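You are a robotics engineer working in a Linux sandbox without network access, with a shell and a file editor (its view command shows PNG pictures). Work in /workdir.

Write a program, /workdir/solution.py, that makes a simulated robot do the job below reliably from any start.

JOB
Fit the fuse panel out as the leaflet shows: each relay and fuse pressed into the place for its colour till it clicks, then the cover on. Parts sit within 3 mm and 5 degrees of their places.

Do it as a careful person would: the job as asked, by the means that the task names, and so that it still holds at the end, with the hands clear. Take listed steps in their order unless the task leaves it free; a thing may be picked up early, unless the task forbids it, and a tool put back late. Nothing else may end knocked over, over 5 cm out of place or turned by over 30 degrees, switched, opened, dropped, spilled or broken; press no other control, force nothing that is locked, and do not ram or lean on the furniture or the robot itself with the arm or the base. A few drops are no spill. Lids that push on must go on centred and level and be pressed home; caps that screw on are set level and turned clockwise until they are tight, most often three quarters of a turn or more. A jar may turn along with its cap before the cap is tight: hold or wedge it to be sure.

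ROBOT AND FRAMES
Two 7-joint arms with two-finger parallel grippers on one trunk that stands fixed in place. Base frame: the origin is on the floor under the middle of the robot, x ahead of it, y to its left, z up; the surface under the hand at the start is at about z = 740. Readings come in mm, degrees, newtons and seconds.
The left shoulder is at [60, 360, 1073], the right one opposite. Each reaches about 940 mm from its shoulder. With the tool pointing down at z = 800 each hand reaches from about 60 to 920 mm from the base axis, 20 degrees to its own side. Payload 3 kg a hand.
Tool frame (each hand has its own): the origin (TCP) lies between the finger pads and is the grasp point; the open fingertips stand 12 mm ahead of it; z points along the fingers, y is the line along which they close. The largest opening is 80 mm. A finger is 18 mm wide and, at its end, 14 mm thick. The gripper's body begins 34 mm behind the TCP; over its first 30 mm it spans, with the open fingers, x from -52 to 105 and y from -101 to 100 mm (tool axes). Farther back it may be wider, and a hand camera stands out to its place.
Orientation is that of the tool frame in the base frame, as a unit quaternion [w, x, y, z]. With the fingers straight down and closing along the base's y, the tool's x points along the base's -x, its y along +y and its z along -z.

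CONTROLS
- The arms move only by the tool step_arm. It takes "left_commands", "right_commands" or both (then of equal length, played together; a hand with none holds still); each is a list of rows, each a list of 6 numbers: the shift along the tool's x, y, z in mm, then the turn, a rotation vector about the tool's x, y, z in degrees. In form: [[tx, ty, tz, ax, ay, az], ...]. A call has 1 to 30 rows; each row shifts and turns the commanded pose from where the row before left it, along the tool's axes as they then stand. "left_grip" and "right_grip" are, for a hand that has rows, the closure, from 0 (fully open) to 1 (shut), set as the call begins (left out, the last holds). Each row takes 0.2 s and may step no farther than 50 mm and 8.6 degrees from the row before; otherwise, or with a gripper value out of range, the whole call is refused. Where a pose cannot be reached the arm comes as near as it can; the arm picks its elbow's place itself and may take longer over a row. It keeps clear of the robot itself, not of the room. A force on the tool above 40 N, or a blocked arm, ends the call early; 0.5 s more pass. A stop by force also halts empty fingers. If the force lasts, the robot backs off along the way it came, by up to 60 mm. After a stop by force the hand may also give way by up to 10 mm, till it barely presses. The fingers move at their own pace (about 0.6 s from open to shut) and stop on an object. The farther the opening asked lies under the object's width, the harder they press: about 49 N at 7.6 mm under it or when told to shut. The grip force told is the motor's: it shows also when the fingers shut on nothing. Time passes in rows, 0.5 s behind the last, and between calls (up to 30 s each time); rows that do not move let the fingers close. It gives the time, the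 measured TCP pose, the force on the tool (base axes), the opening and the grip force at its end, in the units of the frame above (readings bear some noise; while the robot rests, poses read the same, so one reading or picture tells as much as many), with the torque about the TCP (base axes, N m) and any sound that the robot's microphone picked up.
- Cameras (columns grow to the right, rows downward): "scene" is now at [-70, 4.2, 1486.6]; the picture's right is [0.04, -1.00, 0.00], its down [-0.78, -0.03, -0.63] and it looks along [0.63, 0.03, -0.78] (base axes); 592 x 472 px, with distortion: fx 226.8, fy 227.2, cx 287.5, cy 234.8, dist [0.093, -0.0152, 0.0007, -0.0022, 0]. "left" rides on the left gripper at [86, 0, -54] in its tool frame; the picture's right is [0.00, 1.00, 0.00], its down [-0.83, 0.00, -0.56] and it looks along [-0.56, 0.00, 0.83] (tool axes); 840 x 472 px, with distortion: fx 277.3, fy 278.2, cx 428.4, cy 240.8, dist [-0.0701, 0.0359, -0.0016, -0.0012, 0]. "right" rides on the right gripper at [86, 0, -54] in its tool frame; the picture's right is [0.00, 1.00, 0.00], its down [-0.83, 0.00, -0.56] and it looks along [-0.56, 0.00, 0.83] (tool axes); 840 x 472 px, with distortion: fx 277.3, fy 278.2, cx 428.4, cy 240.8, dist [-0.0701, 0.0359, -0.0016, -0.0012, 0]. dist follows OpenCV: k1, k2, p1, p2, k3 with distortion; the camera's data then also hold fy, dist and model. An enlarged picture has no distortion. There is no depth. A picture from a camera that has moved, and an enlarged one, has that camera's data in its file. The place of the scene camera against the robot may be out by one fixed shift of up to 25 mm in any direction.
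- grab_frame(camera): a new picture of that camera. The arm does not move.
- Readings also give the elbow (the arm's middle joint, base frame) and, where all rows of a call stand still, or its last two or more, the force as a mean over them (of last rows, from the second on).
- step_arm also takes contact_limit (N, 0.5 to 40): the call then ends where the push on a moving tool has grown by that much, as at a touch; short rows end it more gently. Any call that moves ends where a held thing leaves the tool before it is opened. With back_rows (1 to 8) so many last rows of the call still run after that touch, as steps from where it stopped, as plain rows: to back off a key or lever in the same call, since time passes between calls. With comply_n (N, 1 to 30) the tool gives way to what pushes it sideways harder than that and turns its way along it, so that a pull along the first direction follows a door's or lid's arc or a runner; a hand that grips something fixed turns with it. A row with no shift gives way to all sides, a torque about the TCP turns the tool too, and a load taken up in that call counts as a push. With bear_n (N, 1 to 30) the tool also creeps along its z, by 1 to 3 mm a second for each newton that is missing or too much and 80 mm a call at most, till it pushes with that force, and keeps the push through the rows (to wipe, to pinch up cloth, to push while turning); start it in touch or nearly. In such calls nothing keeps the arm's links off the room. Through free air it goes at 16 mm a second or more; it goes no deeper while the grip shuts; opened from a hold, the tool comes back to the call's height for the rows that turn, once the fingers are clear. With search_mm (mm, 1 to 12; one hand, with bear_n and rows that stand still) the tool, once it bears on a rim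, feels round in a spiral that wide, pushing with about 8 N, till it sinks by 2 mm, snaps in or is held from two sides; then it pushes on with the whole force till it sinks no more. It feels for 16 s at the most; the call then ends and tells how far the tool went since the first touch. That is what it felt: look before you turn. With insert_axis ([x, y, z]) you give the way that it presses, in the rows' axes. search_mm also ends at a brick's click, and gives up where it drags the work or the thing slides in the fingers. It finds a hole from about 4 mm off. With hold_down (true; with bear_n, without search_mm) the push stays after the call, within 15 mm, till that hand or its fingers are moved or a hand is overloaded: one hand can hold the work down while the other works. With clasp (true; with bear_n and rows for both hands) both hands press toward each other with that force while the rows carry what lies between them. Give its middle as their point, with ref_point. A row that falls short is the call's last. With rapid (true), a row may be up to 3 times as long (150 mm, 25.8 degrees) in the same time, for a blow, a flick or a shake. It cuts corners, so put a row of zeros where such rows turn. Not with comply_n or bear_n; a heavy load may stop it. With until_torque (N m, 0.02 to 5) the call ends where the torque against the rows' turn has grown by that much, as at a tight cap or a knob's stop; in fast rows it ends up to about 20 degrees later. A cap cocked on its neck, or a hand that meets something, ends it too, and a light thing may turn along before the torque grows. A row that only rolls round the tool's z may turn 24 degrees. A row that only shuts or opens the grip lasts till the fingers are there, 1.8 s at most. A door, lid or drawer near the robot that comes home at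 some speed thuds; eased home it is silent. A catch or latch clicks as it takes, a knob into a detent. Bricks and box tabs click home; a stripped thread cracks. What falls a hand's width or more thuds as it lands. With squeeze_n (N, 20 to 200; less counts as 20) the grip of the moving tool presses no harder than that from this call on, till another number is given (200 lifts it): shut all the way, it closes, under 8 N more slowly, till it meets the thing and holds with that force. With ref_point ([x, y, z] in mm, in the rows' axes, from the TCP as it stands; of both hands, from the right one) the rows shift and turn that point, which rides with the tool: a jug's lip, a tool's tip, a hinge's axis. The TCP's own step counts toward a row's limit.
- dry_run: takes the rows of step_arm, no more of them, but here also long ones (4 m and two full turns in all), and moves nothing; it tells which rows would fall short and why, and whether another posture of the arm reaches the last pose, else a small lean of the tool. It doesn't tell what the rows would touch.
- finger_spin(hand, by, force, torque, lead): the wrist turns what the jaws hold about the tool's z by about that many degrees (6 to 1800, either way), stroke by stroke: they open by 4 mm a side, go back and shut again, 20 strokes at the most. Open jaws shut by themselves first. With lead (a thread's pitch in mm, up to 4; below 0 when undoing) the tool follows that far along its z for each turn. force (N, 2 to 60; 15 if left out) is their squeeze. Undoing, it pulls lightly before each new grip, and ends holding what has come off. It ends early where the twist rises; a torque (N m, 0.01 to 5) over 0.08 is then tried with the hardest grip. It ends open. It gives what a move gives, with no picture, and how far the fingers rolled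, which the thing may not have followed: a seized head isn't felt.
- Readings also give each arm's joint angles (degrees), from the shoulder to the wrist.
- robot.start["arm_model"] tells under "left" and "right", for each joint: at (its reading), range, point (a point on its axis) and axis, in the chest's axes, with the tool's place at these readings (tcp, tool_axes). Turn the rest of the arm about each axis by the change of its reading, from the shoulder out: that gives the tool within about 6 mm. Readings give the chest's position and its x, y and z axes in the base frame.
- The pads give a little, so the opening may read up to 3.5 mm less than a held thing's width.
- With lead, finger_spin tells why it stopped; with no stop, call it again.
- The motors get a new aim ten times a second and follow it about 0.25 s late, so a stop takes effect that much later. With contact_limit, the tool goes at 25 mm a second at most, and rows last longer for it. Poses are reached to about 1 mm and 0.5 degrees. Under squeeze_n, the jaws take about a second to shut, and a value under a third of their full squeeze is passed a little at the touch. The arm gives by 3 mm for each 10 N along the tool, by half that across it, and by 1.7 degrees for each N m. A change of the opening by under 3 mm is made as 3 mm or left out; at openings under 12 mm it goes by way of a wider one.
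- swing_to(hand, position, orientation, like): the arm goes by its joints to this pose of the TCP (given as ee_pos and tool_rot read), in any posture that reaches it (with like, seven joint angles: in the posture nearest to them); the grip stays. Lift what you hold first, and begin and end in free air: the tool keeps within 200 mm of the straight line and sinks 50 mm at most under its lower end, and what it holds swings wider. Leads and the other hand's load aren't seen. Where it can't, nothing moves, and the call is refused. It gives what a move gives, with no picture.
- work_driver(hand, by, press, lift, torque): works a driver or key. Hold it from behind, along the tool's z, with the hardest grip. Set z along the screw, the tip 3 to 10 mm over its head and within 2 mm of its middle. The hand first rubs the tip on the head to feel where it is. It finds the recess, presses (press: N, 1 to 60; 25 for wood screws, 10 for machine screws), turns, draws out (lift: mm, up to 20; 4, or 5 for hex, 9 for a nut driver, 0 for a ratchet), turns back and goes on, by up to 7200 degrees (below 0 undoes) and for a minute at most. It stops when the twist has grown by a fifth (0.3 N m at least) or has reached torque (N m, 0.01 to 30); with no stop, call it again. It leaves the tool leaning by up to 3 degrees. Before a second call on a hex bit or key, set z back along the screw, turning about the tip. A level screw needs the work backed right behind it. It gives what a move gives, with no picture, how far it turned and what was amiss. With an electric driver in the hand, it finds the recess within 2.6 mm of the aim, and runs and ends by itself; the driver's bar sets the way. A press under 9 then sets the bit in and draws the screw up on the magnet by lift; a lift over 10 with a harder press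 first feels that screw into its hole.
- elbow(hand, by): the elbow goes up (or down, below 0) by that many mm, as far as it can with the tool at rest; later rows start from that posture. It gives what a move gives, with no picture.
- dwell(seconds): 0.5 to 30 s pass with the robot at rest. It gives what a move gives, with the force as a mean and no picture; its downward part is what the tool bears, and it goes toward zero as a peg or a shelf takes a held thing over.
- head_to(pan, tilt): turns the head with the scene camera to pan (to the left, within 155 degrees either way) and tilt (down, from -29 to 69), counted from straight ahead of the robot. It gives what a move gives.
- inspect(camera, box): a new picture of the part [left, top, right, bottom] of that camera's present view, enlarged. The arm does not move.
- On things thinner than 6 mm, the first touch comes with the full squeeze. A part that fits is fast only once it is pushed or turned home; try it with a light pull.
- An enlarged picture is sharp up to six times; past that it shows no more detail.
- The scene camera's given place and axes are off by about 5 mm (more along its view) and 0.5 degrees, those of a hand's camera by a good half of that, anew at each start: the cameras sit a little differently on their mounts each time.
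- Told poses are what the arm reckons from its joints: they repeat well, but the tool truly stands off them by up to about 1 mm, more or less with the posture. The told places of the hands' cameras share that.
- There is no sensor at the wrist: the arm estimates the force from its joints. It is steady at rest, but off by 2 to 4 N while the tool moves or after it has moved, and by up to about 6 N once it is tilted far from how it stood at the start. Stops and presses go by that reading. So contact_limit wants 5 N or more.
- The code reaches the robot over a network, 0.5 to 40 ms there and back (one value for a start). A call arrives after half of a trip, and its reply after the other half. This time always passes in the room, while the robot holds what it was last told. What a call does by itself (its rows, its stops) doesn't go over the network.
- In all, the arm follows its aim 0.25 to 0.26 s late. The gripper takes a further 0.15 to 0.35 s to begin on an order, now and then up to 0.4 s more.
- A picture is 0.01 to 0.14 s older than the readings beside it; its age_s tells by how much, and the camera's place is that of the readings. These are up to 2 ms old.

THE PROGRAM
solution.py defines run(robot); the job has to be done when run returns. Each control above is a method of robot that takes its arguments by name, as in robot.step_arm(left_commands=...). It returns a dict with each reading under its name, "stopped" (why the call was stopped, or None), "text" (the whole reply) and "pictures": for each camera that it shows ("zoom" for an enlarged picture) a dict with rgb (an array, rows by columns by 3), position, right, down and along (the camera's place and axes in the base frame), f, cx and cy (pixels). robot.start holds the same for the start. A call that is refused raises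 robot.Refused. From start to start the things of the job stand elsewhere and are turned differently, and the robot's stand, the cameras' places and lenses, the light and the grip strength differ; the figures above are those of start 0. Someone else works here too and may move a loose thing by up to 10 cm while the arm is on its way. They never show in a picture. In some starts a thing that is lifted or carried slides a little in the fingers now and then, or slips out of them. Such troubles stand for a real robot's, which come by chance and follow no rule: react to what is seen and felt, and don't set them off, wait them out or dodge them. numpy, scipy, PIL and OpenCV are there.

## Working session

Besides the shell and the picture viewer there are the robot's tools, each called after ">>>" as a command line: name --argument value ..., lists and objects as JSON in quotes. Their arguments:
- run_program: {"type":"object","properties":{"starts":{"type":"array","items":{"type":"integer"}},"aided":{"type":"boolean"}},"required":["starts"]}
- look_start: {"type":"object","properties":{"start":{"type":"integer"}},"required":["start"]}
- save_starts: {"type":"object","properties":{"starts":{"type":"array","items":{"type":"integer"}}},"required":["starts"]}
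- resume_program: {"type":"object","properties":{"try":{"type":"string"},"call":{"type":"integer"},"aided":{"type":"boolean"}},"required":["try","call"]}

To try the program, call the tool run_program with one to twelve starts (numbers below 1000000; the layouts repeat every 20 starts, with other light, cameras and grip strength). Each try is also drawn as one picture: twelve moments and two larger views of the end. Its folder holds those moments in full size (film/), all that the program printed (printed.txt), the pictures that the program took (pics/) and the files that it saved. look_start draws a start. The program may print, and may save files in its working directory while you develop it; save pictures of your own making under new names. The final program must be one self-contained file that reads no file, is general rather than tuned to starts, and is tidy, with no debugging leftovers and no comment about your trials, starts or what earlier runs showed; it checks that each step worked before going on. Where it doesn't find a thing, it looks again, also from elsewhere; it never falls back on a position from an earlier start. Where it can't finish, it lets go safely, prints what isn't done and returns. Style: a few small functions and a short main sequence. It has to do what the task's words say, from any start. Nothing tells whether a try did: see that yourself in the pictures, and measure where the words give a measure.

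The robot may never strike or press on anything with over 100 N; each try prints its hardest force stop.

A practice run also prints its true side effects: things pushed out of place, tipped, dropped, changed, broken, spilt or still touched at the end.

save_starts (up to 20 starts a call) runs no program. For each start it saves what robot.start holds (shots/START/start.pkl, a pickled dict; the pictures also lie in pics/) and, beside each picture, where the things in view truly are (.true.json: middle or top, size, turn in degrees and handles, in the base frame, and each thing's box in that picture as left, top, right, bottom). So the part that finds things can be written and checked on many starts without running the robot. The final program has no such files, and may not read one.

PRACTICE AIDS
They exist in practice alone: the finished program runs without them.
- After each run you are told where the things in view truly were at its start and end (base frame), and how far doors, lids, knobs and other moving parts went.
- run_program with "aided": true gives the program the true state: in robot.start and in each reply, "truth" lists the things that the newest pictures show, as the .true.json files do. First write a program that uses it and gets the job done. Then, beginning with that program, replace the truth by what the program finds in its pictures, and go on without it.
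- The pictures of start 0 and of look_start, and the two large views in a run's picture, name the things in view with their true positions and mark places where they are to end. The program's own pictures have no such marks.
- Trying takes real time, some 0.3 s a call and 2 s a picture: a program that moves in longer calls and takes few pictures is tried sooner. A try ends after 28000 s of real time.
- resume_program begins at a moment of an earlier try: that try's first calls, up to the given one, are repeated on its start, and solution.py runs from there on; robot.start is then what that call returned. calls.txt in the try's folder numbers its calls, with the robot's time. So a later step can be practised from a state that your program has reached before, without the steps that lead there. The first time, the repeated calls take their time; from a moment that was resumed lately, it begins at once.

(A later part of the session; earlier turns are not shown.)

```bash
cd /workdir && cat src/d_arm.py src/f_job.py src/z_dev.txt
```

```text
# ---------------------------------------------------------------- the arms

class Trouble(Exception):
    """A step did not work; looking again and trying anew may help."""


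class Arm:
    """One arm with its gripper and camera. Both arms share the latest readings."""

    FLANGE, WRIST, STRETCH, ROLL_RANGE = 207, 88, 708, (-203, 113)

    def __init__(self, robot, readings, name):
        self.robot, self.readings, self.name = robot, readings, name
        self.side = 1 if name == 'left' else -1
        self.shoulder = np.add(readings['chest position'], readings['arm_model'][name]['point'][0])
        self.park = shift(400, 470 * self.side, 1010) @ DOWN
        self.home_joints = readings[name + '_joint angles']
        self.aim, self.camera, self.other = self.pose, CAMERA, None

    @property
    def pose(self):
        rotation = Rotation.from_quat(np.roll(self.readings[self.name + '_tool_rot'], -1))
        return shift(self.readings[self.name + '_ee_pos']) @ turn(rotation.as_rotvec(degrees=True))

    @property
    def gap(self):
        return self.readings[self.name + '_finger_gap']

    @property
    def force(self):
        return np.array(self.readings[self.name + '_wrist_force'])

    def wrist(self, pose):
        """For a tool pose, how far the wrist would be from the shoulder, and the last joint's angle."""
        x, z = pose[:3, 0], pose[:3, 2]
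        flange = place_of(pose) - self.FLANGE * z - self.shoulder
        outward = flange - (flange @ z) * z
        outward /= norm(outward)
        roll = self.side * np.degrees(np.arctan2(np.cross(outward, x) @ z, -outward @ x))
        return norm(flange - self.WRIST * outward), wrapped(roll + 45) - 45

    def reaches(self, pose):
        stretch, roll = self.wrist(pose)
        return 260 < stretch < self.STRETCH and self.ROLL_RANGE[0] < roll < self.ROLL_RANGE[1] \
            and self.side * pose[1, 3] > -220

    def between(self, start, goal, step):
        """Poses along a straight line, rolling the way round that the last joint allows."""
        axis = np.cross(start[:3, 2], goal[:3, 2])
        lean = axis / (norm(axis) + 1e-9) * np.degrees(np.arctan2(norm(axis), start[:3, 2] @ goal[:3, 2]))
        twist = rotation_of(inv(turn(lean) @ start) @ goal)[2]
        twist += 360 * round((self.side * (self.wrist(start)[1] - self.wrist(goal)[1]) - twist) / 360)
        count = int(max(distance(start, goal) / step, np.hypot(norm(lean), twist) / min(step / 5, 8))) + 1
        whole = np.r_[place_of(goal) - place_of(start), lean]
        return [nudge(start, whole * share) @ turn(twist * share * Z) for share in np.arange(1, count + 1) / count]

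    def play(self, poses, step=45, opening=None, **options):
        """Moves through the poses in straight lines. Returns why the move was stopped, or None."""
        path = [self.aim]
        for pose in poses:
            path += self.between(path[-1], pose, step)
        steps = [inv(a) @ b for a, b in zip(path, path[1:])]
        rows = [np.r_[place_of(each), rotation_of(each)].round(4).tolist() for each in steps]
        if opening is not None:
            options[self.name + '_grip'] = float(1 - opening / 80)
        for first in range(0, len(rows), 30):
            self.readings.update(self.robot.step_arm(**{self.name + '_commands': rows[first:first + 30]}, **options))
            if self.readings['stopped']:
                self.aim = self.pose
                return self.readings['stopped']
        self.aim = path[-1]
        return None

    def move(self, *poses, **options):
        """A move through free air, which has to arrive."""
        for route in (poses, poses[-1:], poses[-1:]):
            if self.play(route, **options):
                raise Trouble(f"the {self.name} arm was stopped: {self.readings['stopped']}")
            if distance(self.pose, self.aim) < 1.6 and angle(self.pose, self.aim) < 1:
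                return
            self.aim = self.pose
        if distance(self.pose, poses[-1]) > 4 or angle(self.pose, poses[-1]) > 3:
            raise Trouble(f'the {self.name} arm fell short of its aim')

    def grip(self, opening):
        self.play([self.aim], opening=opening)

    def holds(self, width):
        return width - 3.6 < self.gap < width + 1.5

    @property
    def parked(self):
        return distance(self.pose, self.park) < 5

    def rest(self):
        """Parks the hand at its own side, and brings the elbow back up if it has wandered."""
        self.move(self.park)
        if max(abs(self.readings[self.name + '_joint angles'][joint]) for joint in (2, 4)) > 25:
            self.readings.update(self.robot.swing_to(hand=self.name, position=place_of(self.park).tolist(),
                                                     orientation=[0, 0, 1, 0], like=self.home_joints))

    def picture(self, target, radius):
        """An enlarged picture of what lies within a radius of a point."""
        local = apply(inv(self.pose @ self.camera), target)
        half = np.clip(LENS_F * radius / local[2], 40, 230) * PICTURE_SIZE / PICTURE_SIZE[1]
        middle = np.clip(LENS_CENTRE + LENS_F * local[:2] / local[2], half, PICTURE_SIZE - half)
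        window = np.r_[middle - half, middle + half].astype(int).tolist()
        return self.robot.inspect(camera=self.name, box=window)['pictures']['zoom']

    def view(self, target, radius, screens=()):
        fingers = Body(self.pose, hand(self.pose, self.gap).boxes[:2 * len(FINGER_BOXES)])
        return View(self.picture(target, radius), self.pose @ self.camera, [fingers, *screens])

    def view_from(self, target, height, radius, back=0, screens=()):
        """Takes the camera to a height over the target, as far back from it as need be, and looks."""
        for setback in range(back, back + 400, 20):
            tool = DOWN @ turn((22 - np.degrees(np.arctan2(setback, height))) * Y)
            tool = shift(target + height * Z - setback * X - apply(tool, place_of(CAMERA))) @ tool
            if self.wrist(tool)[0] < self.STRETCH - 30:
                break
        self.move(tool, opening=80)
        return self.view(target, radius, screens)

    def calibrate(self):
        """Finds where the camera sits on its mount, from its view of the fingers."""
        for opening in (30, 42, 22, 36):
            self.grip(opening)
            camera = calibrated_camera(self.picture(place_of(self.pose), 26), self.gap)
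            if camera is not None:
                self.camera = camera
                return


# ---------------------------------------------------------------- looking round

def locate_panel(arms):
    """Finds the panel from afar and then measures it from close by."""
    for x, y in ((650, 50), (650, -50), (500, 250), (500, -250), (800, 200), (800, -200)):
        arm = arms[y < 0]
        panel = find_panel(arm.view_from(np.array([x, y, 740]), 400, 210), 740)
        if panel is not None:
            view = arm.view_from(place_of(panel), 210, 75)
            panel = best_of([fit([view], PANEL, around(panel, 3), [5, 5, 8, 0, 0, 2], [5, 3, 2, 1, 1, 0.7])], 0.7)
        arm.rest()
        if panel is not None:
            return panel
    raise Trouble('the panel was not found')


def survey(arms, scene, attempt=0):
    """Looks over the whole bench, from other places at each attempt, and notes where things are."""
    views, (back, aside) = [], ((0, 0), (120, -70), (50, 60), (180, -120))[attempt % 4]
    seated = [body_of(part) for part in scene.seated.values()]
    for arm in arms:
        for ahead in (-180, 130):
            target = np.array([scene.panel[0, 3] + ahead, scene.panel[1, 3] + arm.side * (260 + aside), scene.table])
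            views.append(arm.view_from(target, 400, 205, back if ahead > 0 else back // 3, seated))
        arm.rest()
    leaflet = find_leaflet(views, scene.table)
    scene.leaflet = scene.leaflet if leaflet is None else leaflet
    if scene.leaflet is None:
        raise Trouble('the leaflet was not found')
    for view in views:
        view.screens.append(Body(scene.leaflet, LEAFLET.boxes))
    scene.slots = scene.slots or read_slots(arms, scene, attempt)
    scene.strips = find_strips(views, scene.table)
    scene.cover, scene.loose = None, []
    scene.cover = find_cover(views, scene.table, scene.obstacles())
    scene.loose = find_parts(views, scene)


def read_slots(arms, scene, attempt):
    drawing = apply(scene.leaflet, DRAWING_MIDDLE)
    arm = arms[int(drawing[1] < 0)]
    slots = read_leaflet(arm.view_from(drawing, 230 + 25 * (attempt % 4), 65, back=200), scene.leaflet)
    arm.rest()
    if slots is None:
        raise Trouble('the leaflet could not be read')
    return slots


# ---------------------------------------------------------------- handling the parts

def route(scene, start, goal=None):
    """The poses on a way over the bench: up, back from the leaflet, across, forward and down."""
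    def way_out(pose):
        raised = shift(max(scene.table + 150 - pose[2, 3], 0) * Z) @ pose
        return [raised, shift(min(scene.panel[0, 3] - pose[0, 3], 0) * X) @ raised]

    poses = [start] + way_out(start) + ([] if goal is None else way_out(goal)[::-1] + [goal])
    return [pose for before, pose in zip(poses, poses[1:]) if not np.allclose(before, pose)] or poses[-1:]


def travel(arm, scene, goal, **options):
    arm.move(*route(scene, arm.aim, goal), **options)


def withdraw(arm, scene):
    if arm.aim[2, 3] < scene.table + 150 or arm.aim[0, 3] > scene.panel[0, 3]:
        arm.move(*route(scene, arm.aim))
    arm.rest()


def look_closely(arm, scene, part):
    """Measures a loose part from where the hand hovers, and from one side too unless it lies flat."""
    views = [arm.view(place_of(part.pose), 42)]
    pose = fit_lying(views[0], part, scene.floor_at(place_of(part.pose)))
    if pose is None:
        aside = arm.aim[:3, 1] * (-1 if arm.aim[0, 1] > 0 else 1)
        arm.move(shift(60 * aside + 20 * Z) @ arm.aim)
        views.append(arm.view(place_of(part.pose), 42))
        pose = fit_anyhow(views, part)
    if pose is None:
        raise Trouble(f'the {part.colour} {part.kind.name} is not where it was')
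    seen = face_up(part._replace(pose=pose))
    seen = seen._replace(colour=true_colour(views[0], seen))
    scene.loose = [other for other in scene.loose if other is not part] + [seen]
    return seen


def take(grasp, step=20):
    """Goes down to a grasp, closes the fingers and checks that they hold the right width."""
    arm = grasp.arm
    arm.move(grasp.pose @ shift(-22 * Z), opening=grasp.opening, step=step)
    if arm.play([grasp.pose], step=5, contact_limit=12) and distance(arm.pose, grasp.pose) > 2.5:
        raise Trouble('the fingers met something on the way down')
    arm.grip(0)
    if not arm.holds(grasp.width):
        raise Trouble(f'the fingers closed on {arm.gap} mm instead of {grasp.width:.0f} mm')


def lay_down(arm, pose, opening, scene):
    travel(arm, scene, shift(15 * Z) @ pose, step=35)
    arm.play([pose], step=4, contact_limit=8)
    arm.grip(opening)
    arm.move(arm.aim @ shift(-40 * Z))


def pick_up(arms, givers, scene, colour):
    """Takes up a part of this colour, ready to pass on; one that lies badly is first laid somewhere better.

    Returns the arm and the part's pose in its tool frame.
    """
    checked = None
    for _ in range(10):
        alike = [part for part in scene.loose if lookalikes(part.colour) == lookalikes(colour)]
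        if not alike:
            break
        part = next((part for part in [checked, *alike] if part and part.colour == colour), alike[0])
        grasp, ready = choose_grasp(arms, givers, part, scene)
        arm, hover = grasp.arm, grasp.pose @ shift(-75 * Z)
        if not arm.other.parked:
            withdraw(arm.other, scene)
        if distance(arm.aim, hover) > 15 or angle(arm.aim, hover) > 15:
            travel(arm, scene, hover, opening=grasp.opening)
            checked = None
        if part is not checked:
            checked = look_closely(arm, scene, part)
            continue
        if part.colour != colour:
            break
        held, obstacles = inv(grasp.pose) @ part.pose, scene.obstacles(but=part)
        target = None if ready else laying_pose(arm, givers, part.kind, held, grasp.width, scene, obstacles)
        take(grasp)
        scene.loose = [other for other in scene.loose if other is not part]
        arm.move(arm.aim @ shift(-30 * Z), step=15)
        if ready:
            return arm, held
        lay_down(arm, target[0], grasp.width + 12, scene)
        checked = None
        scene.loose.insert(0, part._replace(pose=target[1]))
    raise Trouble(f'no {colour} part could be taken up')


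def held_pose(arm, view, kind, expected):
    """A held part's pose in the tool frame. It may have slid or turned between the pads."""
    tool, reach = arm.pose, 5
    view.eye, view.axes = place_of(arm.camera), arm.camera[:3, :3].T
    view.screens = [Body(np.eye(4), hand(np.eye(4), arm.gap + 1).boxes[:6])]
    guesses = around(expected, 3, (X, Z))
    found = close_fit([view], kind, guesses, [4, 0.5, 4, 0.5, 3, 0.5])
    print('  held', (inv(expected) @ found.pose)[:3, 3].round(2), rotation_of(inv(expected) @ found.pose).round(1), round(found.score, 2))
    return found.pose


def hand_over(giver, held, kind, scene):
    """Passes the held part to the other hand. Returns its pose in that hand's tool frame."""
    taker = giver.other
    meeting = shift(430, 0, scene.table + 150) @ turn(45 * giver.side * X) @ DOWN @ turn(90 * (1 - giver.side) * Z)
    travel(giver, scene, meeting @ inv(held), step=35)
    held = held_pose(giver, giver.view(apply(giver.pose, place_of(held)), 28), kind, held)
    pose = giver.pose @ held @ turn(90 * (1 - giver.side) * Z) @ fitting_grip()
    opening = kind.size[1] + (13 if kind is FUSE else 9)
    taker.move(pose @ shift(-70 * Z), opening=opening)
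    take(Grasp(0, taker, pose, kind.size[1], opening))
    giver.grip(kind.size[0] + 14)
    giver.move(giver.aim @ shift(-60 * Z))
    giver.rest()
    return inv(fitting_grip())


def insert(arm, held, slot, scene):
    kind, seat = slot.kind, scene.seat(slot).pose
    rise = kind.tip - kind.size[2] / 2 + SOCKET_DEPTH
    travel(arm, scene, shift((rise + 8) * Z) @ seat @ inv(held), step=35)
    target = apply(arm.pose @ held, 8 * Z)
    seated = [body_of(part) for part in scene.seated.values()]
    picture = arm.picture(target, 45)
    held = held_pose(arm, View(picture, arm.camera), kind, held)
    view = View(picture, arm.pose @ arm.camera, [hand(arm.pose, arm.gap)._replace(boxes=hand(arm.pose, arm.gap).boxes[:6]), Body(arm.pose @ held, kind.shape.boxes), *seated])
    found = fit([view], PANEL, around(scene.panel, 2), [3, 3, 3, 0.3, 0.3, 0.7], [4, 3, 2, 1, 0.7, 0.5])
    print('  panel', (place_of(found.pose) - place_of(scene.panel)).round(2), rotation_of(found.pose).round(2), round(found.score, 2))
    goal = found.pose @ inv(scene.panel) @ seat @ inv(held)
    goal = arm.aim @ inv(arm.pose) @ goal
    arm.move(shift((rise + 2) * Z) @ goal)
    arm.play([shift(-3 * Z) @ goal], step=3, contact_limit=7)
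    print('  left to go', (place_of(arm.pose) - place_of(goal)).round(2))
    arm.play([shift(-20 * Z) @ goal], step=1.5, contact_limit=30)
    print('  left to go', (place_of(arm.pose) - place_of(goal)).round(2))
    arm.play([arm.aim, arm.aim])
    arm.grip(kind.size[1] + 4)
    arm.move(shift(40 * Z) @ arm.aim)
    arm.view(place_of(seat), 40)


def run(robot):
    readings = dict(robot.start)
    arms = [Arm(robot, readings, name) for name in ('left', 'right')]
    arms[0].other, arms[1].other = arms[::-1]
    for arm in arms:
        arm.rest()
        arm.calibrate()
    scene = Scene(locate_panel(arms))
    survey(arms, scene)
    for number, slot in enumerate(scene.slots):
        if number not in (0, 1, 4, 5): continue
        givers = [arm for arm in arms if arm.other.reaches(scene.seat(slot).pose @ fitting_grip())]
        giver, held = pick_up(arms, givers, scene, slot.colour)
        held = hand_over(giver, held, slot.kind, scene)
        insert(giver.other, held, slot, scene)
        scene.seated[number] = scene.seat(slot)
        withdraw(giver.other, scene)cat: src/z_dev.txt: No such file or directory
```

```bash
cd /workdir && cat src/c_vision.py; cat z_dev.txt build
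```

```text
# ---------------------------------------------------------------- finding things in pictures

COLOURS = [*HUES, 'white']
WARM = [COLOURS.index('orange'), COLOURS.index('yellow')]
FLAT, ON_SIDE, ON_HEAD, UPRIGHT = frame(Y, X), frame(Z, X), frame(X, Z), DOWN
PLAN_CORNER, PLAN_SIZE = np.array([0, -900]), (1300, 1800)


def toned(view, rgb=None):
    """The picture's colours, or samples of them, in units of the bench's grey; glare stays white."""
    return np.minimum((view.rgb if rgb is None else rgb) / view.grey, 255 / view.grey.max())


def lookalikes(colour):
    """The labels that a colour may get: glare makes orange look yellow."""
    return WARM if COLOURS.index(colour) in WARM else [COLOURS.index(colour)]


def colour_labels(rgb, white=1.08):
    """For each pixel its index in COLOURS, or -1."""
    hue, saturation, value = cv2.split(cv2.cvtColor(rgb.astype(np.float32), cv2.COLOR_RGB2HSV))
    nearest = np.argmin([np.abs(wrapped(hue - known)) for known in HUES.values()], axis=0)
    coloured = (saturation > 0.14) & (saturation * value > 0.19)
    return np.where(coloured, nearest, np.where(value > white, COLOURS.index('white'), -1))


def morph(mask, operation, width):
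    disc = cv2.getStructuringElement(cv2.MORPH_ELLIPSE, (width, width))
    return cv2.morphologyEx(mask.astype(np.uint8), operation, disc)


def silhouette(view, bodies):
    mask = np.zeros(view.rgb.shape[:2], np.uint8)
    for pose, boxes in bodies:
        for block in boxes:
            pixels = view.project(apply(pose, corners(block)))
            cv2.fillConvexPoly(mask, cv2.convexHull(pixels.round().astype(np.int32)), 1)
    return mask > 0


def footprints(views, masks, heights, width):
    """Outlines on the bench of the things, at least so wide, that fill the masks between two heights."""
    plan = np.zeros(PLAN_SIZE[::-1], np.uint8)
    for view, mask in zip(views, masks):
        pixels = np.float32([(0, 0), (1, 0), (1, 1), (0, 1)] * view.size)
        warps = [cv2.getPerspectiveTransform(pixels, np.float32(view.at_height(pixels, z)[:, :2] - PLAN_CORNER))
                 for z in heights]
        plan |= np.min([cv2.warpPerspective(mask.astype(np.uint8), warp, PLAN_SIZE) for warp in warps], axis=0)
    cv2.drawContours(plan, cv2.findContours(plan, cv2.RETR_EXTERNAL, cv2.CHAIN_APPROX_SIMPLE)[0], -1, 1, cv2.FILLED)
    found = cv2.findContours(morph(plan, cv2.MORPH_OPEN, width), cv2.RETR_EXTERNAL, cv2.CHAIN_APPROX_SIMPLE)[0]
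    return [np.float32(outline[:, 0] + PLAN_CORNER) for outline in found]


def rectangle(outline, z):
    """Pose, length and width of the rectangle round an outline; x runs along its length."""
    middle, sides, yaw = cv2.minAreaRect(outline)
    return shift(*middle, z) @ turn((yaw + 90 * (sides[1] > sides[0])) * Z), max(sides), min(sides)


def find_panel(view, table):
    dark = morph(toned(view).mean(2) < 0.6, cv2.MORPH_CLOSE, 5)
    fits = []
    for outline in footprints([view], [dark], (table, table + 22), 81):
        pose, length, width = rectangle(outline, table + PANEL_HEIGHT)
        if 190 < length < 260 and 95 < width < 150:
            guesses = [guess for yaw in (-90, 90) for guess in around(pose @ turn(yaw * Z), 5)]
            fits.append(fit([view], PANEL, guesses, [8, 8, 8, 0, 0, 3], [8, 6, 4, 3, 2, 2]))
    return best_of(fits, 0.55)


def find_leaflet(views, table):
    fits = []
    for outline in footprints(views, [toned(view).mean(2) > 1.15 for view in views], [table + LEAFLET_FOOT], 41):
        left, right = (np.r_[outline[np.argmin(outline @ (1, -0.6 * side))], table + LEAFLET_FOOT] for side in (1, -1))
        if 300 < norm(left - right) < 520:
            along = (left - right) / norm(left - right)
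            middles = [(left + right) / 2, left - 200 * along, right + 200 * along]
            guesses = [guess for middle in middles
                       for guess in around(shift(middle) @ turn((heading(along) - 90) * Z) @ LEAFLET_LEAN, 10)]
            fits.append(fit(views, LEAFLET, guesses, [15, 15, 1, 0, 0, 5], [16, 12, 8, 5, 3, 3]))
    return best_of(fits, 0.4)


def read_leaflet(view, leaflet):
    """The slots in working order, with the colours that the drawing from above gives them; None if unclear."""
    places = [(kind, socket) for kind in (RELAY, FUSE) for socket in kind.sockets]
    marks = DRAWING_MIDDLE + DRAWING_SCALE * np.array([socket for _, socket in places])
    patch = np.array([(x, y, 0) for x in (-4, -2, 0, 2, 4) for y in (-1, 0, 1)])
    paper = np.median(view.sample(view.project(apply(leaflet, DRAWING_MIDDLE - 40 * X + 5 * patch[None]))), axis=1)
    slips = [(x, y, 0) for x in range(-6, 7, 2) for y in range(-5, 6)]
    samples = [view.sample(view.project(apply(leaflet, marks[:, None] + patch + slip))) / paper for slip in slips]
    clearest = max(samples, key=lambda rgb: np.ptp(rgb, axis=2).mean())
    labels = colour_labels(1.5 * np.median(clearest, axis=1)[None], white=1.0)[0]
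    if (labels < 0).any() or not view.shows(apply(leaflet, marks)).all():
        return None
    return [Slot(COLOURS[label], *place) for label, place in zip(labels, places)]


def find_strips(views, table):
    """The wooden strips, as bodies to keep clear of."""
    wood = [np.isin(colour_labels(toned(view)), WARM) for view in views]
    found = [rectangle(outline, table + STRIP_HEIGHT / 2) for outline in footprints(views, wood, (table, table + 14), 43)]
    return [Body(pose, [box((length - 2, width - 1, STRIP_HEIGHT))]) for pose, length, width in found if width < 75]


def find_cover(views, table, others):
    dark = [(toned(view).mean(2) < 0.5) & ~silhouette(view, others) for view in views]
    fits = []
    for outline in footprints(views, dark, (table + COVER_HEIGHT - 6, table + COVER_HEIGHT + 6), 9):
        pose, length, width = rectangle(outline, table + COVER_HEIGHT)
        if 45 < length < 75 and width < 28:
            fits.append(fit(views, COVER, around(pose, 3), [4, 4, 1, 0, 0, 5], [6, 4, 3, 2, 2]))
    return best_of(fits, 0.33)


def resting(kind, face, place, floor, yaws):
    """Poses of a part that rests with this face on a floor."""
    depth = min(apply(face, corners(block))[:, 2].min() for block in kind.shape.boxes)
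    return [shift(*place[:2], floor - depth) @ turn(yaw * Z) @ face for yaw in yaws]


def floor_under(place, table, bodies):
    """The height of the highest of the level bodies, or of the bench, at a place."""
    tops = [table]
    for pose, boxes in bodies:
        local = apply(inv(pose), place)[:2]
        tops += [pose[2, 3] + high[2] for low, high in boxes if all(low[:2] < local) and all(local < high[:2])]
    return max(tops)


def by_colour(found, view, colour, kind):
    """A fit of a part, marked down where its upper face lacks the colour."""
    points = apply(found.pose, np.array(list(itertools.product((-0.42, -0.15, 0.15, 0.42), repeat=3))) * kind.size)
    upper = points[np.argsort(-points[:, 2])[:16]]
    share = np.isin(colour_labels(toned(view, view.sample(view.project(upper[None])))), lookalikes(colour)).mean()
    return Fit(found.pose, found.score * share, found.evidence * share)


def patches(mask, scale):
    """The middle pixels of those patches in a mask that are about as large as a part."""
    depth = cv2.distanceTransform(morph(mask, cv2.MORPH_CLOSE, 3), cv2.DIST_L2, 5)
    depth = cv2.GaussianBlur(depth, (0, 0), 2 * scale)
    while depth.max() > 3 * scale:
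        _, deepest, _, pixel = cv2.minMaxLoc(depth)
        cv2.circle(depth, pixel, int(deepest + 12 * scale), 0, cv2.FILLED)
        if deepest < 20 * scale:
            yield pixel


def sightings(view, scene):
    """For each patch with the colour of a part: the colour, the kind and the patch's place.

    A white patch counts only beside brass pins, and a wood-coloured one only off the strips.
    """
    scale = view.f / (view.eye[2] - scene.table)
    labels = np.where(silhouette(view, view.screens), -1, colour_labels(toned(view)))
    warm = np.isin(labels, WARM)
    brass = warm > morph(morph(warm, cv2.MORPH_OPEN, int(12 * scale)), cv2.MORPH_DILATE, int(6 * scale))
    from_brass = cv2.distanceTransform(1 - morph(brass, cv2.MORPH_OPEN, 2), cv2.DIST_L2, 5) / scale
    labels[warm & silhouette(view, scene.strips)] = -1
    for colour, kind in {slot.colour: slot.kind for slot in scene.slots}.items():
        for pixel in patches(labels == COLOURS.index(colour), scale):
            places = (view.at_height(pixel, z) for z in np.arange(scene.table + 80, scene.table, -2))
            place = next(at for at in places if at[2] < scene.floor_at(at) + 0.8 * kind.size[1])
            if scene.on_bench(place) and (colour != 'white' or from_brass[pixel[::-1]] < 30):
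                yield colour, kind, place


def rough_fit(view, colour, kind, place, floor):
    """Fits a part to a patch of its colour, lying flat or else on any face."""
    fits = []
    for faces in ([FLAT], [ON_SIDE, ON_HEAD, UPRIGHT]):
        guesses = [pose for face in faces for pose in resting(kind, face, place, floor, range(0, 360, 20))]
        fits.append(by_colour(fit([view], kind.rough, guesses, [6, 6, 1.5, 4, 4, 15], [8, 6, 4, 3, 2, 2]),
                              view, colour, kind))
        if fits[-1].score > 0.55:
            break
    return max(fits, key=lambda found: found.evidence)


def face_up(part):
    """A part is the same after half a turn about its pins: of both poses, the one with y upward."""
    return part if part.pose[2, 1] > 0 else part._replace(pose=part.pose @ turn(180 * Z))


def find_parts(views, scene):
    """The loose parts: for each colour the clearest finds, as many as there are slots left for them."""
    finds = []
    for view in views:
        for colour, kind, place in sightings(view, scene):
            known = any(score > 0.6 and norm(place_of(part.pose) - place) < 14 for part, score in finds)
            if not known and view.shows(place[None], 20)[0]:
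                found = rough_fit(view, colour, kind, place, scene.floor_at(place))
                finds.append((face_up(Part(colour, kind, found.pose)), found.score))
    parts, wanted = [], [lookalikes(slot.colour) for slot in scene.open_slots()]
    for part, score in sorted(finds, key=lambda find: -find[1]):
        new = all(distance(part.pose, other.pose) > 17 for other in parts)
        if score > 0.25 and new and lookalikes(part.colour) in wanted:
            parts.append(part)
            wanted.remove(lookalikes(part.colour))
    return parts


def close_fit(views, kind, guesses, freedom):
    """Fits a part's plain outline first, then its whole shape with the chamfers."""
    pose = fit(views, kind.rough, guesses, freedom, [7, 5, 4, 3, 2, 2, 1.5]).pose
    return fit(views, kind.shape, around(pose, 1.2, (X, Y, Z)), freedom, [2, 1.2, 0.8, 0.5, 0.5])


def fit_lying(view, part, floor):
    """The part's pose if a close view shows it lying flat about where it was seen, else None."""
    yaws = heading(part.pose[:, 2]) + np.arange(0, 360, 90)
    guesses = [guess for pose in resting(part.kind, FLAT, place_of(part.pose), floor, yaws) for guess in around(pose, 3)]
    found = close_fit([view], part.kind, guesses, [4, 4, 0.7, 0.7, 0.7, 8])
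    return best_of([by_colour(found, view, part.colour, part.kind)], 0.66)


def fit_anyhow(views, part):
    """The part's pose, however it leans or stands, from close views; None if it is not there."""
    leans = [turn(16 * np.array([np.cos(way), np.sin(way), 0])) for way in np.arange(5) * 0.4 * np.pi]
    fits = []
    for face in (FLAT, ON_SIDE, ON_HEAD, UPRIGHT):
        guesses = [shift(place_of(part.pose) + 2 * Z) @ turn(yaw * Z) @ lean @ face
                   for yaw in range(0, 360, 20) for lean in leans]
        found = close_fit(views, part.kind, guesses, [6, 6, 6, 15, 15, 15])
        fits.append(by_colour(found, views[0], part.colour, part.kind))
    return best_of(fits, 0.3)


def true_colour(view, part):
    """Tells a part's colour from its lookalikes, by the pixels of its case that are free of glare."""
    case = silhouette(view, [Body(part.pose, [box(part.kind.size - 1.5)])]) & ~silhouette(view, view.screens)
    labels = colour_labels(toned(view))[case & (view.rgb.max(2) < 248)]
    votes = {label: np.sum(labels == label) for label in lookalikes(part.colour)}
    return COLOURS[max(votes, key=votes.get)] if max(votes.values()) > 50 else part.colour


def calibrated_camera(picture, gap):
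    """The camera's pose in the tool frame, from a picture of the fingers; None if they are unclear."""
    fingers = Shape(both_fingers(FINGER_EDGES, gap), [box((1, 1, 1), -100 * Z)], 1)
    guesses = [shift(step) for step in itertools.product((-4, 0, 4), repeat=3)]
    found = fit([View(picture, CAMERA)], fingers, guesses, [5, 5, 5, 0.3, 0.3, 0.3], [5, 3, 2, 1, 0.6, 0.4])
    return inv(found.pose) @ CAMERA if found.score > 0.7 else None


class Scene:
    """What is known about the bench."""

    def __init__(self, panel):
        self.panel, self.table = panel, panel[2, 3] - PANEL_HEIGHT
        self.leaflet = self.cover = None
        self.slots, self.strips, self.loose, self.seated = [], [], [], {}

    def open_slots(self):
        return [slot for number, slot in enumerate(self.slots) if number not in self.seated]

    def seat(self, slot):
        """A slot's part as it sits when it is home."""
        middle = slot.socket + (slot.kind.size[2] / 2 - SOCKET_DEPTH) * Z
        return Part(slot.colour, slot.kind, self.panel @ shift(middle) @ DOWN)

    def on_bench(self, place):
        offset = (place - place_of(self.panel))[:2]
        return all(BENCH[0] < offset) and all(offset < BENCH[1])

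    def floor_at(self, place):
        """The height of the bench, or of what stands on it, at a place."""
        tops = [self.table]
        for pose, boxes in [Body(self.panel, PANEL.boxes), *self.strips]:
            local = apply(inv(pose), place)[:2]
            tops += [pose[2, 3] + high[2] for low, high in boxes if all(low[:2] < local) and all(local < high[:2])]
        return max(tops)

    def obstacles(self, but=None):
        """Everything that stands on the bench, but for one loose part or the cover."""
        bodies = [Body(self.panel, PANEL.boxes), *self.strips]
        bodies += [body_of(part) for part in [*self.loose, *self.seated.values()] if part is not but]
        return bodies + [Body(pose, shape.boxes) for pose, shape in ((self.leaflet, LEAFLET), (self.cover, COVER))
                         if pose is not None and pose is not but]


# ================= DEV ONLY
import pickle as _pk, traceback as _tb, time as _time
np.set_printoptions(precision=2, suppress=True, linewidth=200)
_LOG = open('log.txt', 'w')
def _log(*a): print(*a, file=_LOG); _LOG.flush()
_print = print
def print(*a, **k):
    _print(*a, **k)
    if 'file' not in k: _print('##', *a, file=_LOG)
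class _Robot:
    def __init__(s, r): s._r, s.n, s.start, s.Refused, s.last, s.pics = r, 0, r.start, r.Refused, r.start, {}
    def __getattr__(s, name):
        def call(**k):
            r = getattr(s._r, name)(**k); s.n += 1
            h = 'left' if 'left_commands' in k or k.get('hand') == 'left' or k.get('camera') == 'left' else 'right'
            opts = {a: (len(b) if a.endswith('commands') else round(b, 2) if isinstance(b, float) else b) for a, b in k.items() if a not in ('like', 'orientation')}
            if h + '_ee_pos' in r:
                s.last = r
                ex = [l for l in r['text'].split('\n') if l and not l.startswith(('left', 'right', 'chest', 'head', 'clock', 'truth'))]
                _log(s.n, 't%.0f' % r['clock'], name[:5], *[f'{a.replace("_commands","")}={b}' for a, b in opts.items()], '->', r[h + '_ee_pos'], 'F', r[h + '_wrist_force'], 'gap', r[h + '_finger_gap'], 'q', np.round(r[h + '_joint angles']).astype(int).tolist(), r['stopped'] or '', ex or '')
            else:
                _log(s.n, name, opts, r['text'][:300] if name == 'dry_run' else '')
            return r
        return call
_VIEWS = []
def _wrap(name, show):
    f = globals()[name]
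    def g(*a, **k):
        t = _time.process_time(); r = f(*a, **k); _log('   >', name, show(r, *a), '%.1fs' % (_time.process_time() - t)); return r
    globals()[name] = g
_wrap('best_of', lambda r, fits, least: [(round(f.score, 2), round(f.evidence)) for f in fits] + [None if r is None else place_of(r)])
_wrap('choose_grasp', lambda r, *a: (r[0].arm.name, round(r[0].cost, 1), r[0].width, r[0].opening, place_of(r[0].pose), r[1]))
_wrap('find_parts', lambda r, *a: ' '.join('%s%s' % (p.colour, place_of(p.pose).round()) for p in r))
_wrap('calibrated_camera', lambda r, *a: None if r is None else (place_of(r), rotation_of(inv(CAMERA) @ r)))
_picture = Arm.picture
def _pic(self, target, radius):
    p = _picture(self, target, radius)
    _VIEWS.append(dict(n=self.robot.n, hand=self.name, tool=self.pose, camera=self.camera, gap=self.gap, f=p['f'], cx=p['cx'], cy=p['cy'], target=target))
    return p
Arm.picture = _pic
_run = run
def run(robot):
    try: _run(_Robot(robot))
    except Exception: print(_tb.format_exc())
    _pk.dump(_VIEWS, open('views.pkl', 'wb'))
#!/bin/bash
cd /workdir; cat src/*.py > solution.py; [ "$1" = dev ] && cat z_dev.txt >> solution.py; python -m py_compile solution.py && wc -l solution.py
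```

```bash
cd /workdir && cat src/e_plan.py; ls runs/009_start0 runs/009_start0/pics; wc runs/009_start0/log.txt
```

```text
# ---------------------------------------------------------------- choosing grasps

FINGERTIP = 12.5
Grasp = namedtuple('Grasp', 'cost arm pose width opening')


def giving_grip(kind):
    """In a part's frame, the tool pose that holds it across its width and leaves its head free."""
    return shift(0, 10 if kind is FUSE else 8.5, 7.5) @ frame(Z, -Y)


def fitting_grip():
    """In a part's frame, the tool pose that holds it by its head, in line with its pins."""
    return shift(-FINGERTIP * Z)


def lowest(body):
    return min(apply(body.pose, corners(block))[:, 2].min() for block in body.boxes)


def pinches(pose, extent, top, depths):
    """Tool poses that close along a level axis of a thing from above: (cost, axis, pose, width) for each.

    extent is the thing's bounding box, and depths tell how far under the top the fingertips may go.
    """
    for axis in np.flatnonzero(np.abs(pose[2, :3]) < 0.55):
        closing = pose[:3, axis]
        down = closing[2] * closing - Z
        down /= norm(down)
        middle = apply(pose, extent.mean(0) * np.eye(3)[axis])
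        for side, lean, depth, aside in itertools.product((1, -1), range(-44, 45, 11), depths, (0, -6, 6)):
            upright = shift(middle + (top - middle[2]) / down[2] * down) @ frame(np.cross(side * closing, down), down)
            overhang = FINGERTIP * np.cos(np.radians(lean)) + 9.5 * abs(np.sin(np.radians(lean)))
            tool = upright @ shift(aside, 0, depth - overhang) @ turn(lean * Y)
            yield abs(lean) / 5 + abs(aside) / 2 + (depths[0] - depth), axis, tool, np.ptp(extent[:, axis])


def rated(arm, pose, width, cost, obstacles, table):
    """The grasp with the opening that suits the room round it, or None if it can't be made."""
    if not arm.reaches(pose) or lowest(hand(pose, width)) < table + 0.5:
        return None
    room, opening = max((min(clearance(hand(pose, width + 2 * play), obstacles), play - 1), width + 2 * play)
                        for play in (6, 4, 2.5))
    strain = max(arm.wrist(pose)[0] - 670, 0) / 6 + max(-arm.side * pose[1, 3], 0) / 40
    return Grasp(cost + strain + 1.5 * (5 - room) ** 2, arm, pose, width, opening) if room > -0.5 else None


def near(pose, bodies):
    return [body for body in bodies if clearance(Body(shift(place_of(pose)), [box((330, 330, 600))]), [body]) < 0]


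def by_cost(grasps):
    return sorted(filter(None, grasps), key=lambda grasp: grasp.cost)


def giving_grasps(givers, part, obstacles, table):
    """Grasps from which the part can go straight to the other hand."""
    poses = [part.pose @ shift(0, lift, along) @ giving_grip(part.kind) for lift, along in ((0, 0), (2, 0), (0, -3))]
    return by_cost(rated(arm, pose, part.kind.size[0], 3 * rank, obstacles, table)
                   for arm in givers for rank, pose in enumerate(poses) if pose[2, 2] < -0.85)


def moving_grasps(arms, part, obstacles, table):
    """Grasps that serve to lay the part down elsewhere."""
    kind, case = part.kind, apply(part.pose, corners(box(part.kind.size)))
    extent = box(kind.size) + np.outer([0, 1], (kind.tip - kind.size[2] / 2) * Z)
    upright = np.argmax(np.abs(part.pose[2, :3]))
    depth = min(kind.size[upright] - 2, 17)
    top = part.pose[2, 3] + kind.size[upright] / 2
    return by_cost(rated(arm, tool, width, cost + 8 * (axis == 2), obstacles, table)
                   for cost, axis, tool, width in pinches(part.pose, extent, top, (depth, depth - 2.5))
                   for arm in arms if laid_flat(kind, inv(tool) @ part.pose, width) is not None)


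def laid_flat(kind, held, width):
    """The tool pose that lays a held part on a floor through the origin, as flat as the hand allows; or None."""
    face = FLAT if held[2, 1] < 0 else FLAT @ turn(180 * Z)
    for lean in (0, 15, -15, 30, -30):
        tool = face @ inv(held) @ shift(place_of(held)) @ turn(lean * Y) @ shift(-place_of(held))
        part_low, hand_low = lowest(Body(tool @ held, kind.shape.boxes)), lowest(hand(tool, width + 8))
        if hand_low > part_low - 2.5:
            return shift((1.5 - min(part_low, hand_low)) * Z) @ tool
    return None


def free_spots(arm, scene, obstacles):
    """Clear places on the bench before the panel, the handiest first."""
    spots = [np.array([x, y, scene.table]) for x in np.arange(scene.panel[0, 3] - 130, 300, -35)
             for y in range(-420, 421, 35)]
    spots.sort(key=lambda spot: norm(spot[:2] - (450, 130 * arm.side)))
    return (spot for spot in spots if scene.on_bench(spot - 40 * X)
            and clearance(Body(shift(spot), [box((90, 90, 200))]), obstacles) > 0)


def laying_pose(arm, givers, kind, held, width, scene, obstacles):
    """The tool pose at which to let go of a held part, so that one of the givers can take it up."""
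    tool = laid_flat(kind, held, width)
    for spot, yaw in itertools.product(free_spots(arm, scene, obstacles), (180, 150, 210, 120, 240, 90, 270, 60, 300, 0)):
        pose, lying = (shift(spot) @ turn(yaw * Z) @ each for each in (tool, shift(kind.size[1] / 2 * Z) @ FLAT))
        grasps = giving_grasps(givers, Part(None, kind, lying), obstacles, scene.table)
        if grasps and arm.reaches(pose) and clearance(hand(pose, width + 12), obstacles) > 6:
            return pose, lying
    raise Trouble('there is no room to lay a part down')


def choose_grasp(arms, givers, part, scene):
    """The best grasp for a loose part, and whether it can be passed on from there."""
    obstacles = near(part.pose, scene.obstacles(but=part))
    direct = giving_grasps(givers, part, obstacles, scene.table)
    if direct and direct[0].cost < 15:
        return direct[0], True
    moving = moving_grasps(arms, part, obstacles, scene.table)
    if direct and (not moving or direct[0].cost < moving[0].cost + 10):
        return direct[0], True
    if not moving:
        raise Trouble(f'no grasp fits the {part.colour} {part.kind.name}')
    return moving[0], False
runs/009_start0:
calls.txt
film
film.png
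log.txt
pics
printed.txt
solution.py
views.pkl

runs/009_start0/pics:
000_left.json
000_left.png
000_right.json
000_right.png
000_scene.json
000_scene.png
004_zoom.json
004_zoom.png
007_zoom.json
007_zoom.png
010_zoom.json
010_zoom.png
012_zoom.json
012_zoom.png
020_zoom.json
020_zoom.png
022_zoom.json
022_zoom.png
026_zoom.json
026_zoom.png
028_zoom.json
028_zoom.png
032_zoom.json
032_zoom.png
036_zoom.json
036_zoom.png
043_zoom.json
043_zoom.png
057_zoom.json
057_zoom.png
066_zoom.json
066_zoom.png
075_zoom.json
075_zoom.png
089_zoom.json
089_zoom.png
096_zoom.json
096_zoom.png
108_zoom.json
108_zoom.png
116_zoom.json
116_zoom.png
123_zoom.json
123_zoom.png
136_zoom.json
136_zoom.png
143_zoom.json
143_zoom.png
154_zoom.json
154_zoom.png
162_zoom.json
162_zoom.png
169_zoom.json
169_zoom.png
176_zoom.json
176_zoom.png
186_zoom.json
186_zoom.png
193_zoom.json
193_zoom.png
  211  4407 24436 runs/009_start0/log.txt
```

```bash
cd /workdir && sed -n 38,125p runs/009_start0/log.txt | cut -c1-260
```

```text
   > best_of [(np.float64(0.83), 142), array([ 630.62, -226.37,  751.68])] 0.0s
   > choose_grasp ('right', 0.0, np.int64(28), np.int64(40), array([ 625.08, -231.46,  760.16]), True) 0.0s
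30 t48 step_ right=3 right_grip=0.5 -> [624.4, -231.8, 781.6] F [-1.2, -1.5, -1.9] gap 40.0 q [10, 33, 3, 120, -3, 27, -28]  
31 t50 step_ right=5 contact_limit=12 -> [625.0, -232.0, 759.9] F [0.0, -1.0, 0.4] gap 40.0 q [10, 36, 3, 119, -3, 25, -28]  
32 t51 step_ right=1 right_grip=1.0 -> [625.0, -231.9, 759.9] F [-1.1, -0.8, -0.5] gap 27.3 q [10, 36, 2, 119, -4, 25, -27]  
33 t52 step_ right=3 -> [624.7, -232.1, 789.6] F [-2.8, -1.3, -2.3] gap 27.3 q [10, 32, 3, 120, -4, 28, -27]  
34 t55 step_ right=15 -> [430.0, -11.0, 891.1] F [-1.4, -1.4, -1.7] gap 27.3 q [1, 11, 39, 141, 90, 27, -135]  
35 inspect {'camera': 'right', 'box': [296, 277, 555, 423]} 
##   held [-0.08 -0.14 -0.15] [-0.2  0.4 -0.3] 0.75
36 t59 step_ left=10 left_grip=0.61 -> [429.6, 58.9, 948.6] F [0.8, 1.7, 1.5] gap 30.5 q [45, -4, -13, 148, 80, 36, -36]  
37 t60 step_ left=3 left_grip=0.61 -> [429.9, 24.6, 914.5] F [0.5, 2.9, 1.4] gap 30.5 q [47, 4, -10, 144, 90, 35, -42]  
38 t62 step_ left=5 contact_limit=12 -> [430.1, 8.8, 899.3] F [0.6, 1.5, 2.2] gap 30.5 q [48, 8, -9, 141, 93, 34, -44]  
39 t63 step_ left=1 left_grip=1.0 -> [430.3, 8.4, 898.7] F [0.6, 4.1, 2.6] gap 21.1 q [48, 8, -9, 141, 93, 34, -44]  
40 t65 step_ right=1 right_grip=0.47 -> [429.7, -11.7, 890.7] F [-1.7, -0.9, -1.1] gap 42.1 q [1, 11, 39, 141, 90, 27, -135]  
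41 t66 step_ right=2 -> [430.2, -53.8, 933.1] F [-1.4, -0.7, -1.4] gap 42.1 q [-3, -1, 36, 147, 83, 37, -128]  
42 t69 step_ right=13 -> [399.5, -469.9, 1010.4] F [-1.8, -0.2, -1.3] gap 42.1 q [-46, -33, 29, 157, 19, 55, -33]  
43 t70 swing hand=right position=[400.0, -470.0, 1010.0] -> [400.0, -470.1, 1009.7] F [-0.4, -2.9, -0.6] gap 42.1 q [-13, -30, -5, 158, -3, 52, -15]  
44 t73 step_ left=11 -> [603.4, 22.7, 820.4] F [-1.3, 0.4, 1.6] gap 21.1 q [56, 39, -26, 106, 25, 41, 16]  
45 t74 step_ left=1 -> [602.0, 24.7, 820.3] F [-0.5, 0.8, 1.2] gap 21.1 q [56, 39, -26, 106, 25, 40, 16]  
46 inspect {'camera': 'left', 'box': [230, 198, 633, 425]} 
##   held [ 2.18 -0.04 -1.99] [-0.  -0.2 -0.1] 0.82
##   panel [ 0.03 -0.2  -0.22] [-0.09  0.04 -0.07] 0.98
47 t75 step_ left=1 -> [605.8, 24.1, 811.5] F [-1.0, 0.1, 0.3] gap 21.1 q [55, 40, -25, 105, 25, 40, 16]  
48 t76 step_ left=8 contact_limit=7 -> [605.9, 24.5, 803.2] F [0.0, 0.6, 1.1] gap 21.1 q [55, 41, -24, 105, 26, 39, 16] stopped in row 5 (left hand): the force on the tool changed by as much as was asked; the commanded pose now lies on the row's line, as far a
##   left to go [ 0.02  0.08 10.36]
49 t80 step_ left=21 contact_limit=30 -> [606.0, 24.9, 798.4] F [-0.2, 0.0, 2.9] gap 21.1 q [54, 42, -24, 105, 26, 39, 15] stopped in row 15 (left hand): the force on the tool changed by as much as was asked; the commanded pose now lies on the row's line, as f
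##   left to go [0.12 0.48 5.56]
50 t80 step_ left=2 -> [606.0, 24.9, 798.4] F [0.1, -0.6, 1.8] gap 21.1 q [54, 42, -24, 105, 26, 39, 15]  
51 t82 step_ left=1 left_grip=0.68 -> [605.2, 25.0, 798.2] F [-0.6, -1.1, 0.5] gap 26.2 q [54, 42, -24, 105, 26, 39, 15]  
52 t82 step_ left=1 -> [605.3, 24.4, 838.3] F [-0.7, 0.2, -1.0] gap 26.2 q [55, 37, -25, 106, 23, 42, 17]  
53 inspect {'camera': 'left', 'box': [289, 173, 576, 334]} 
54 t83 step_ left=3 -> [575.8, 24.5, 890.3] F [1.4, 1.0, 0.9] gap 26.2 q [60, 28, -28, 112, 19, 44, 21]  
55 t87 step_ left=11 -> [400.5, 468.4, 1009.2] F [-0.9, 0.3, -0.6] gap 26.2 q [29, -41, -47, 156, -34, 60, 9]  
56 t88 step_ left=1 -> [398.3, 470.5, 1010.0] F [-0.3, -0.8, -1.0] gap 26.2 q [28, -42, -47, 156, -34, 60, 8]  
57 t89 step_ left=1 -> [400.2, 470.3, 1010.3] F [-0.9, -1.0, -1.6] gap 26.2 q [28, -41, -46, 156, -34, 60, 9]  
58 t90 swing hand=left position=[400.0, 470.0, 1010.0] -> [400.1, 469.9, 1009.9] F [-0.8, 0.0, 0.7] gap 26.2 q [10, -33, -28, 157, -19, 54, -3]  
   > choose_grasp ('right', np.float64(0.0), np.float64(28.0), np.float64(40.0), array([ 718.74, -226.83,  757.92]), False) 0.2s
59 t94 step_ right=14 right_grip=0.5 -> [718.5, -226.3, 834.1] F [-1.6, -0.3, -1.6] gap 39.2 q [6, 39, 6, 98, -6, 42, -31]  
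60 inspect {'camera': 'right', 'box': [299, 158, 553, 301]} 
   > best_of [(np.float64(0.75), 89), array([ 718.38, -226.7 ,  751.63])] 0.0s
   > choose_grasp ('right', np.float64(0.0), np.float64(28.0), np.float64(40.0), array([ 718.38, -226.71,  758.13]), False) 0.2s
61 t96 step_ right=3 right_grip=0.5 -> [718.7, -226.7, 780.9] F [-0.9, -1.8, -0.3] gap 39.2 q [7, 45, 5, 97, -7, 38, -30]  
62 t97 step_ right=5 contact_limit=12 -> [718.8, -227.1, 759.0] F [-0.8, -1.0, 0.3] gap 39.2 q [7, 48, 5, 96, -7, 36, -30]  
63 t98 step_ right=1 right_grip=1.0 -> [718.8, -227.1, 758.9] F [-0.8, -1.0, 0.2] gap 27.0 q [7, 48, 5, 96, -7, 36, -30]  
64 t99 step_ right=2 -> [719.0, -227.4, 788.4] F [-0.6, -3.1, -2.1] gap 27.0 q [6, 44, 6, 97, -7, 39, -30]  
65 t106 step_ right=30 -> [446.5, -140.7, 832.7] F [-0.2, -2.0, -0.8] gap 27.0 q [4, 12, 23, 148, -14, 22, -140]  
66 t106 step_ right=2 -> [447.0, -140.9, 774.3] F [-1.4, -0.3, -0.4] gap 27.0 q [10, 22, 15, 145, -25, 14, -132]  
67 t108 step_ right=4 contact_limit=8 -> [447.2, -141.0, 759.2] F [-2.4, -3.0, 0.3] gap 27.0 q [12, 25, 13, 144, -27, 13, -130]  
68 t109 step_ right=1 right_grip=0.5 -> [447.2, -141.0, 759.2] F [-2.2, -2.9, -0.6] gap 40.2 q [12, 25, 13, 144, -27, 13, -130]  
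69 t110 step_ right=1 -> [447.5, -140.4, 799.0] F [-2.9, -1.1, -0.6] gap 40.2 q [6, 18, 20, 146, -21, 18, -135]  
   > choose_grasp ('right', 0.0, np.int64(28), np.int64(40), array([ 439.2 , -140.  ,  759.84]), True) 0.0s
70 t116 step_ right=28 right_grip=0.5 -> [439.9, -140.4, 833.8] F [-2.5, -1.8, 0.1] gap 40.2 q [5, 11, 23, 149, -12, 21, 39]  
71 inspect {'camera': 'right', 'box': [303, 170, 551, 309]} 
   > best_of [(np.float64(0.78), 125), array([ 447.04, -140.8 ,  752.13])] 0.0s
   > choose_grasp ('right', 0.0, np.int64(28), np.int64(40), array([ 439.52, -140.73,  760.62]), True) 0.0s
72 t118 step_ right=3 right_grip=0.5 -> [440.5, -141.3, 782.1] F [-1.3, -0.2, -0.7] gap 40.2 q [11, 20, 15, 147, -22, 14, 46]  
73 t119 step_ right=5 contact_limit=12 -> [440.4, -141.5, 759.8] F [-1.6, -2.3, -1.2] gap 40.2 q [14, 24, 11, 145, -25, 12, 49]  
74 t120 step_ right=1 right_grip=1.0 -> [440.3, -141.5, 759.9] F [-1.4, -1.5, -1.4] gap 27.0 q [14, 24, 11, 145, -25, 12, 49]  
75 t121 step_ right=2 -> [440.1, -141.3, 790.1] F [-1.0, -1.3, -0.8] gap 27.0 q [10, 19, 16, 147, -20, 15, 45]  
76 t126 step_ right=18 -> [429.8, -12.1, 889.9] F [-0.2, -1.6, -1.6] gap 27.0 q [-3, 12, 42, 141, 90, 26, -135]  
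77 inspect {'camera': 'right', 'box': [296, 277, 555, 423]} 
##   held [ 0.03 -0.5   0.79] [-0.5 -0.2 -0.1] 0.67
78 t129 step_ left=10 left_grip=0.61 -> [429.8, 58.3, 946.1] F [-0.7, 2.3, 3.1] gap 31.1 q [73, -4, -40, 148, 79, 35, -36]  
79 t130 step_ left=3 left_grip=0.61 -> [430.0, 23.2, 912.2] F [-0.9, 3.5, 0.1] gap 31.1 q [74, 6, -38, 143, 91, 38, -42]  
80 t131 step_ left=5 contact_limit=12 -> [429.9, 7.6, 897.1] F [0.0, 2.3, 1.1] gap 31.1 q [74, 10, -36, 141, 95, 39, -44]  
81 t132 step_ left=1 left_grip=1.0 -> [429.9, 7.8, 896.9] F [-0.3, 2.5, 2.0] gap 21.1 q [74, 10, -36, 141, 95, 39, -44]  
82 t133 step_ right=1 right_grip=0.47 -> [430.1, -12.5, 890.0] F [-1.0, -0.7, -1.5] gap 42.1 q [-3, 12, 42, 141, 89, 26, -135]  
83 t135 step_ right=2 -> [430.4, -54.7, 933.1] F [-0.5, -0.5, -3.2] gap 42.1 q [-7, -1, 40, 147, 83, 37, -128]  
84 t138 step_ right=13 -> [399.8, -470.8, 1010.3] F [-2.2, -2.1, -0.9] gap 42.1 q [-52, -35, 35, 157, 23, 56, -36]  
85 t140 swing hand=right position=[400.0, -470.0, 1010.0] -> [400.4, -470.0, 1009.8] F [-2.1, -1.6, -0.3] gap 42.1 q [-13, -30, -5, 158, -3, 52, -16]  
86 t143 step_ left=11 -> [602.7, -25.6, 819.7] F [-0.4, -0.2, -1.1] gap 21.1 q [73, 51, -44, 97, 44, 50, 10]  
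87 inspect {'camera': 'left', 'box': [230, 198, 633, 425]} 
##   held [ 1.27 -0.11 -1.07] [ 0.2 -0.4  0.1] 0.72
##   panel [ 0.09 -0.11 -0.35] [-0.09 -0.02 -0.16] 0.99
88 t144 step_ left=1 -> [604.3, -25.4, 813.0] F [0.3, -0.8, 2.3] gap 21.1 q [72, 52, -43, 97, 44, 50, 10]  
89 t145 step_ left=8 contact_limit=7 -> [604.6, -25.1, 803.6] F [0.7, -1.4, 2.3] gap 21.1 q [72, 53, -42, 96, 45, 49, 10] stopped in row 5 (left hand): the force on the tool changed by as much as was asked; the commanded pose now lies on the row's line, as far
##   left to go [0.37 0.12 9.29]
90 t148 step_ left=20 contact_limit=30 -> [605.1, -25.5, 799.2] F [0.7, 0.1, 2.2] gap 21.1 q [71, 53, -41, 96, 44, 49, 10] stopped in row 15 (left hand): the force on the tool changed by as much as was asked; the commanded pose now lies on the row's line, as f
##   left to go [ 0.87 -0.28  4.89]
91 t149 step_ left=2 -> [605.1, -25.5, 799.2] F [3.3, -0.8, 2.3] gap 21.1 q [71, 53, -41, 96, 44, 49, 10]  
92 t150 step_ left=1 left_grip=0.68 -> [604.6, -25.2, 799.0] F [0.0, -0.4, 0.5] gap 26.2 q [71, 53, -41, 96, 44, 50, 10]  
93 t151 step_ left=1 -> [604.5, -25.3, 838.2] F [-0.5, -1.4, -0.8] gap 26.2 q [72, 49, -44, 97, 41, 53, 12]  
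94 inspect {'camera': 'left', 'box': [288, 176, 573, 336]} 
95 t152 step_ left=3 -> [576.8, -25.0, 890.4] F [0.1, -0.2, 0.4] gap 26.2 q [79, 41, -49, 103, 38, 54, 14]  
96 t156 step_ left=12 -> [400.0, 469.5, 1013.1] F [0.8, 0.8, -1.5] gap 26.2 q [125, 37, -143, 156, 25, 57, -38]  
97 t156 step_ left=1 -> [400.9, 470.0, 1010.4] F [-0.6, 0.4, 0.4] gap 26.2 q [125, 36, -142, 156, 26, 57, -38]  
98 t161 swing hand=left position=[400.0, 470.0, 1010.0] -> [399.5, 469.8, 1010.1] F [0.2, -1.3, 0.4] gap 26.2 q [10, -33, -28, 157, -18, 54, -3]  
   > choose_grasp ('left', np.float64(8.0), np.float64(34.0), np.float64(46.0), array([654.57, 120.57, 755.01]), False) 0.5s
```

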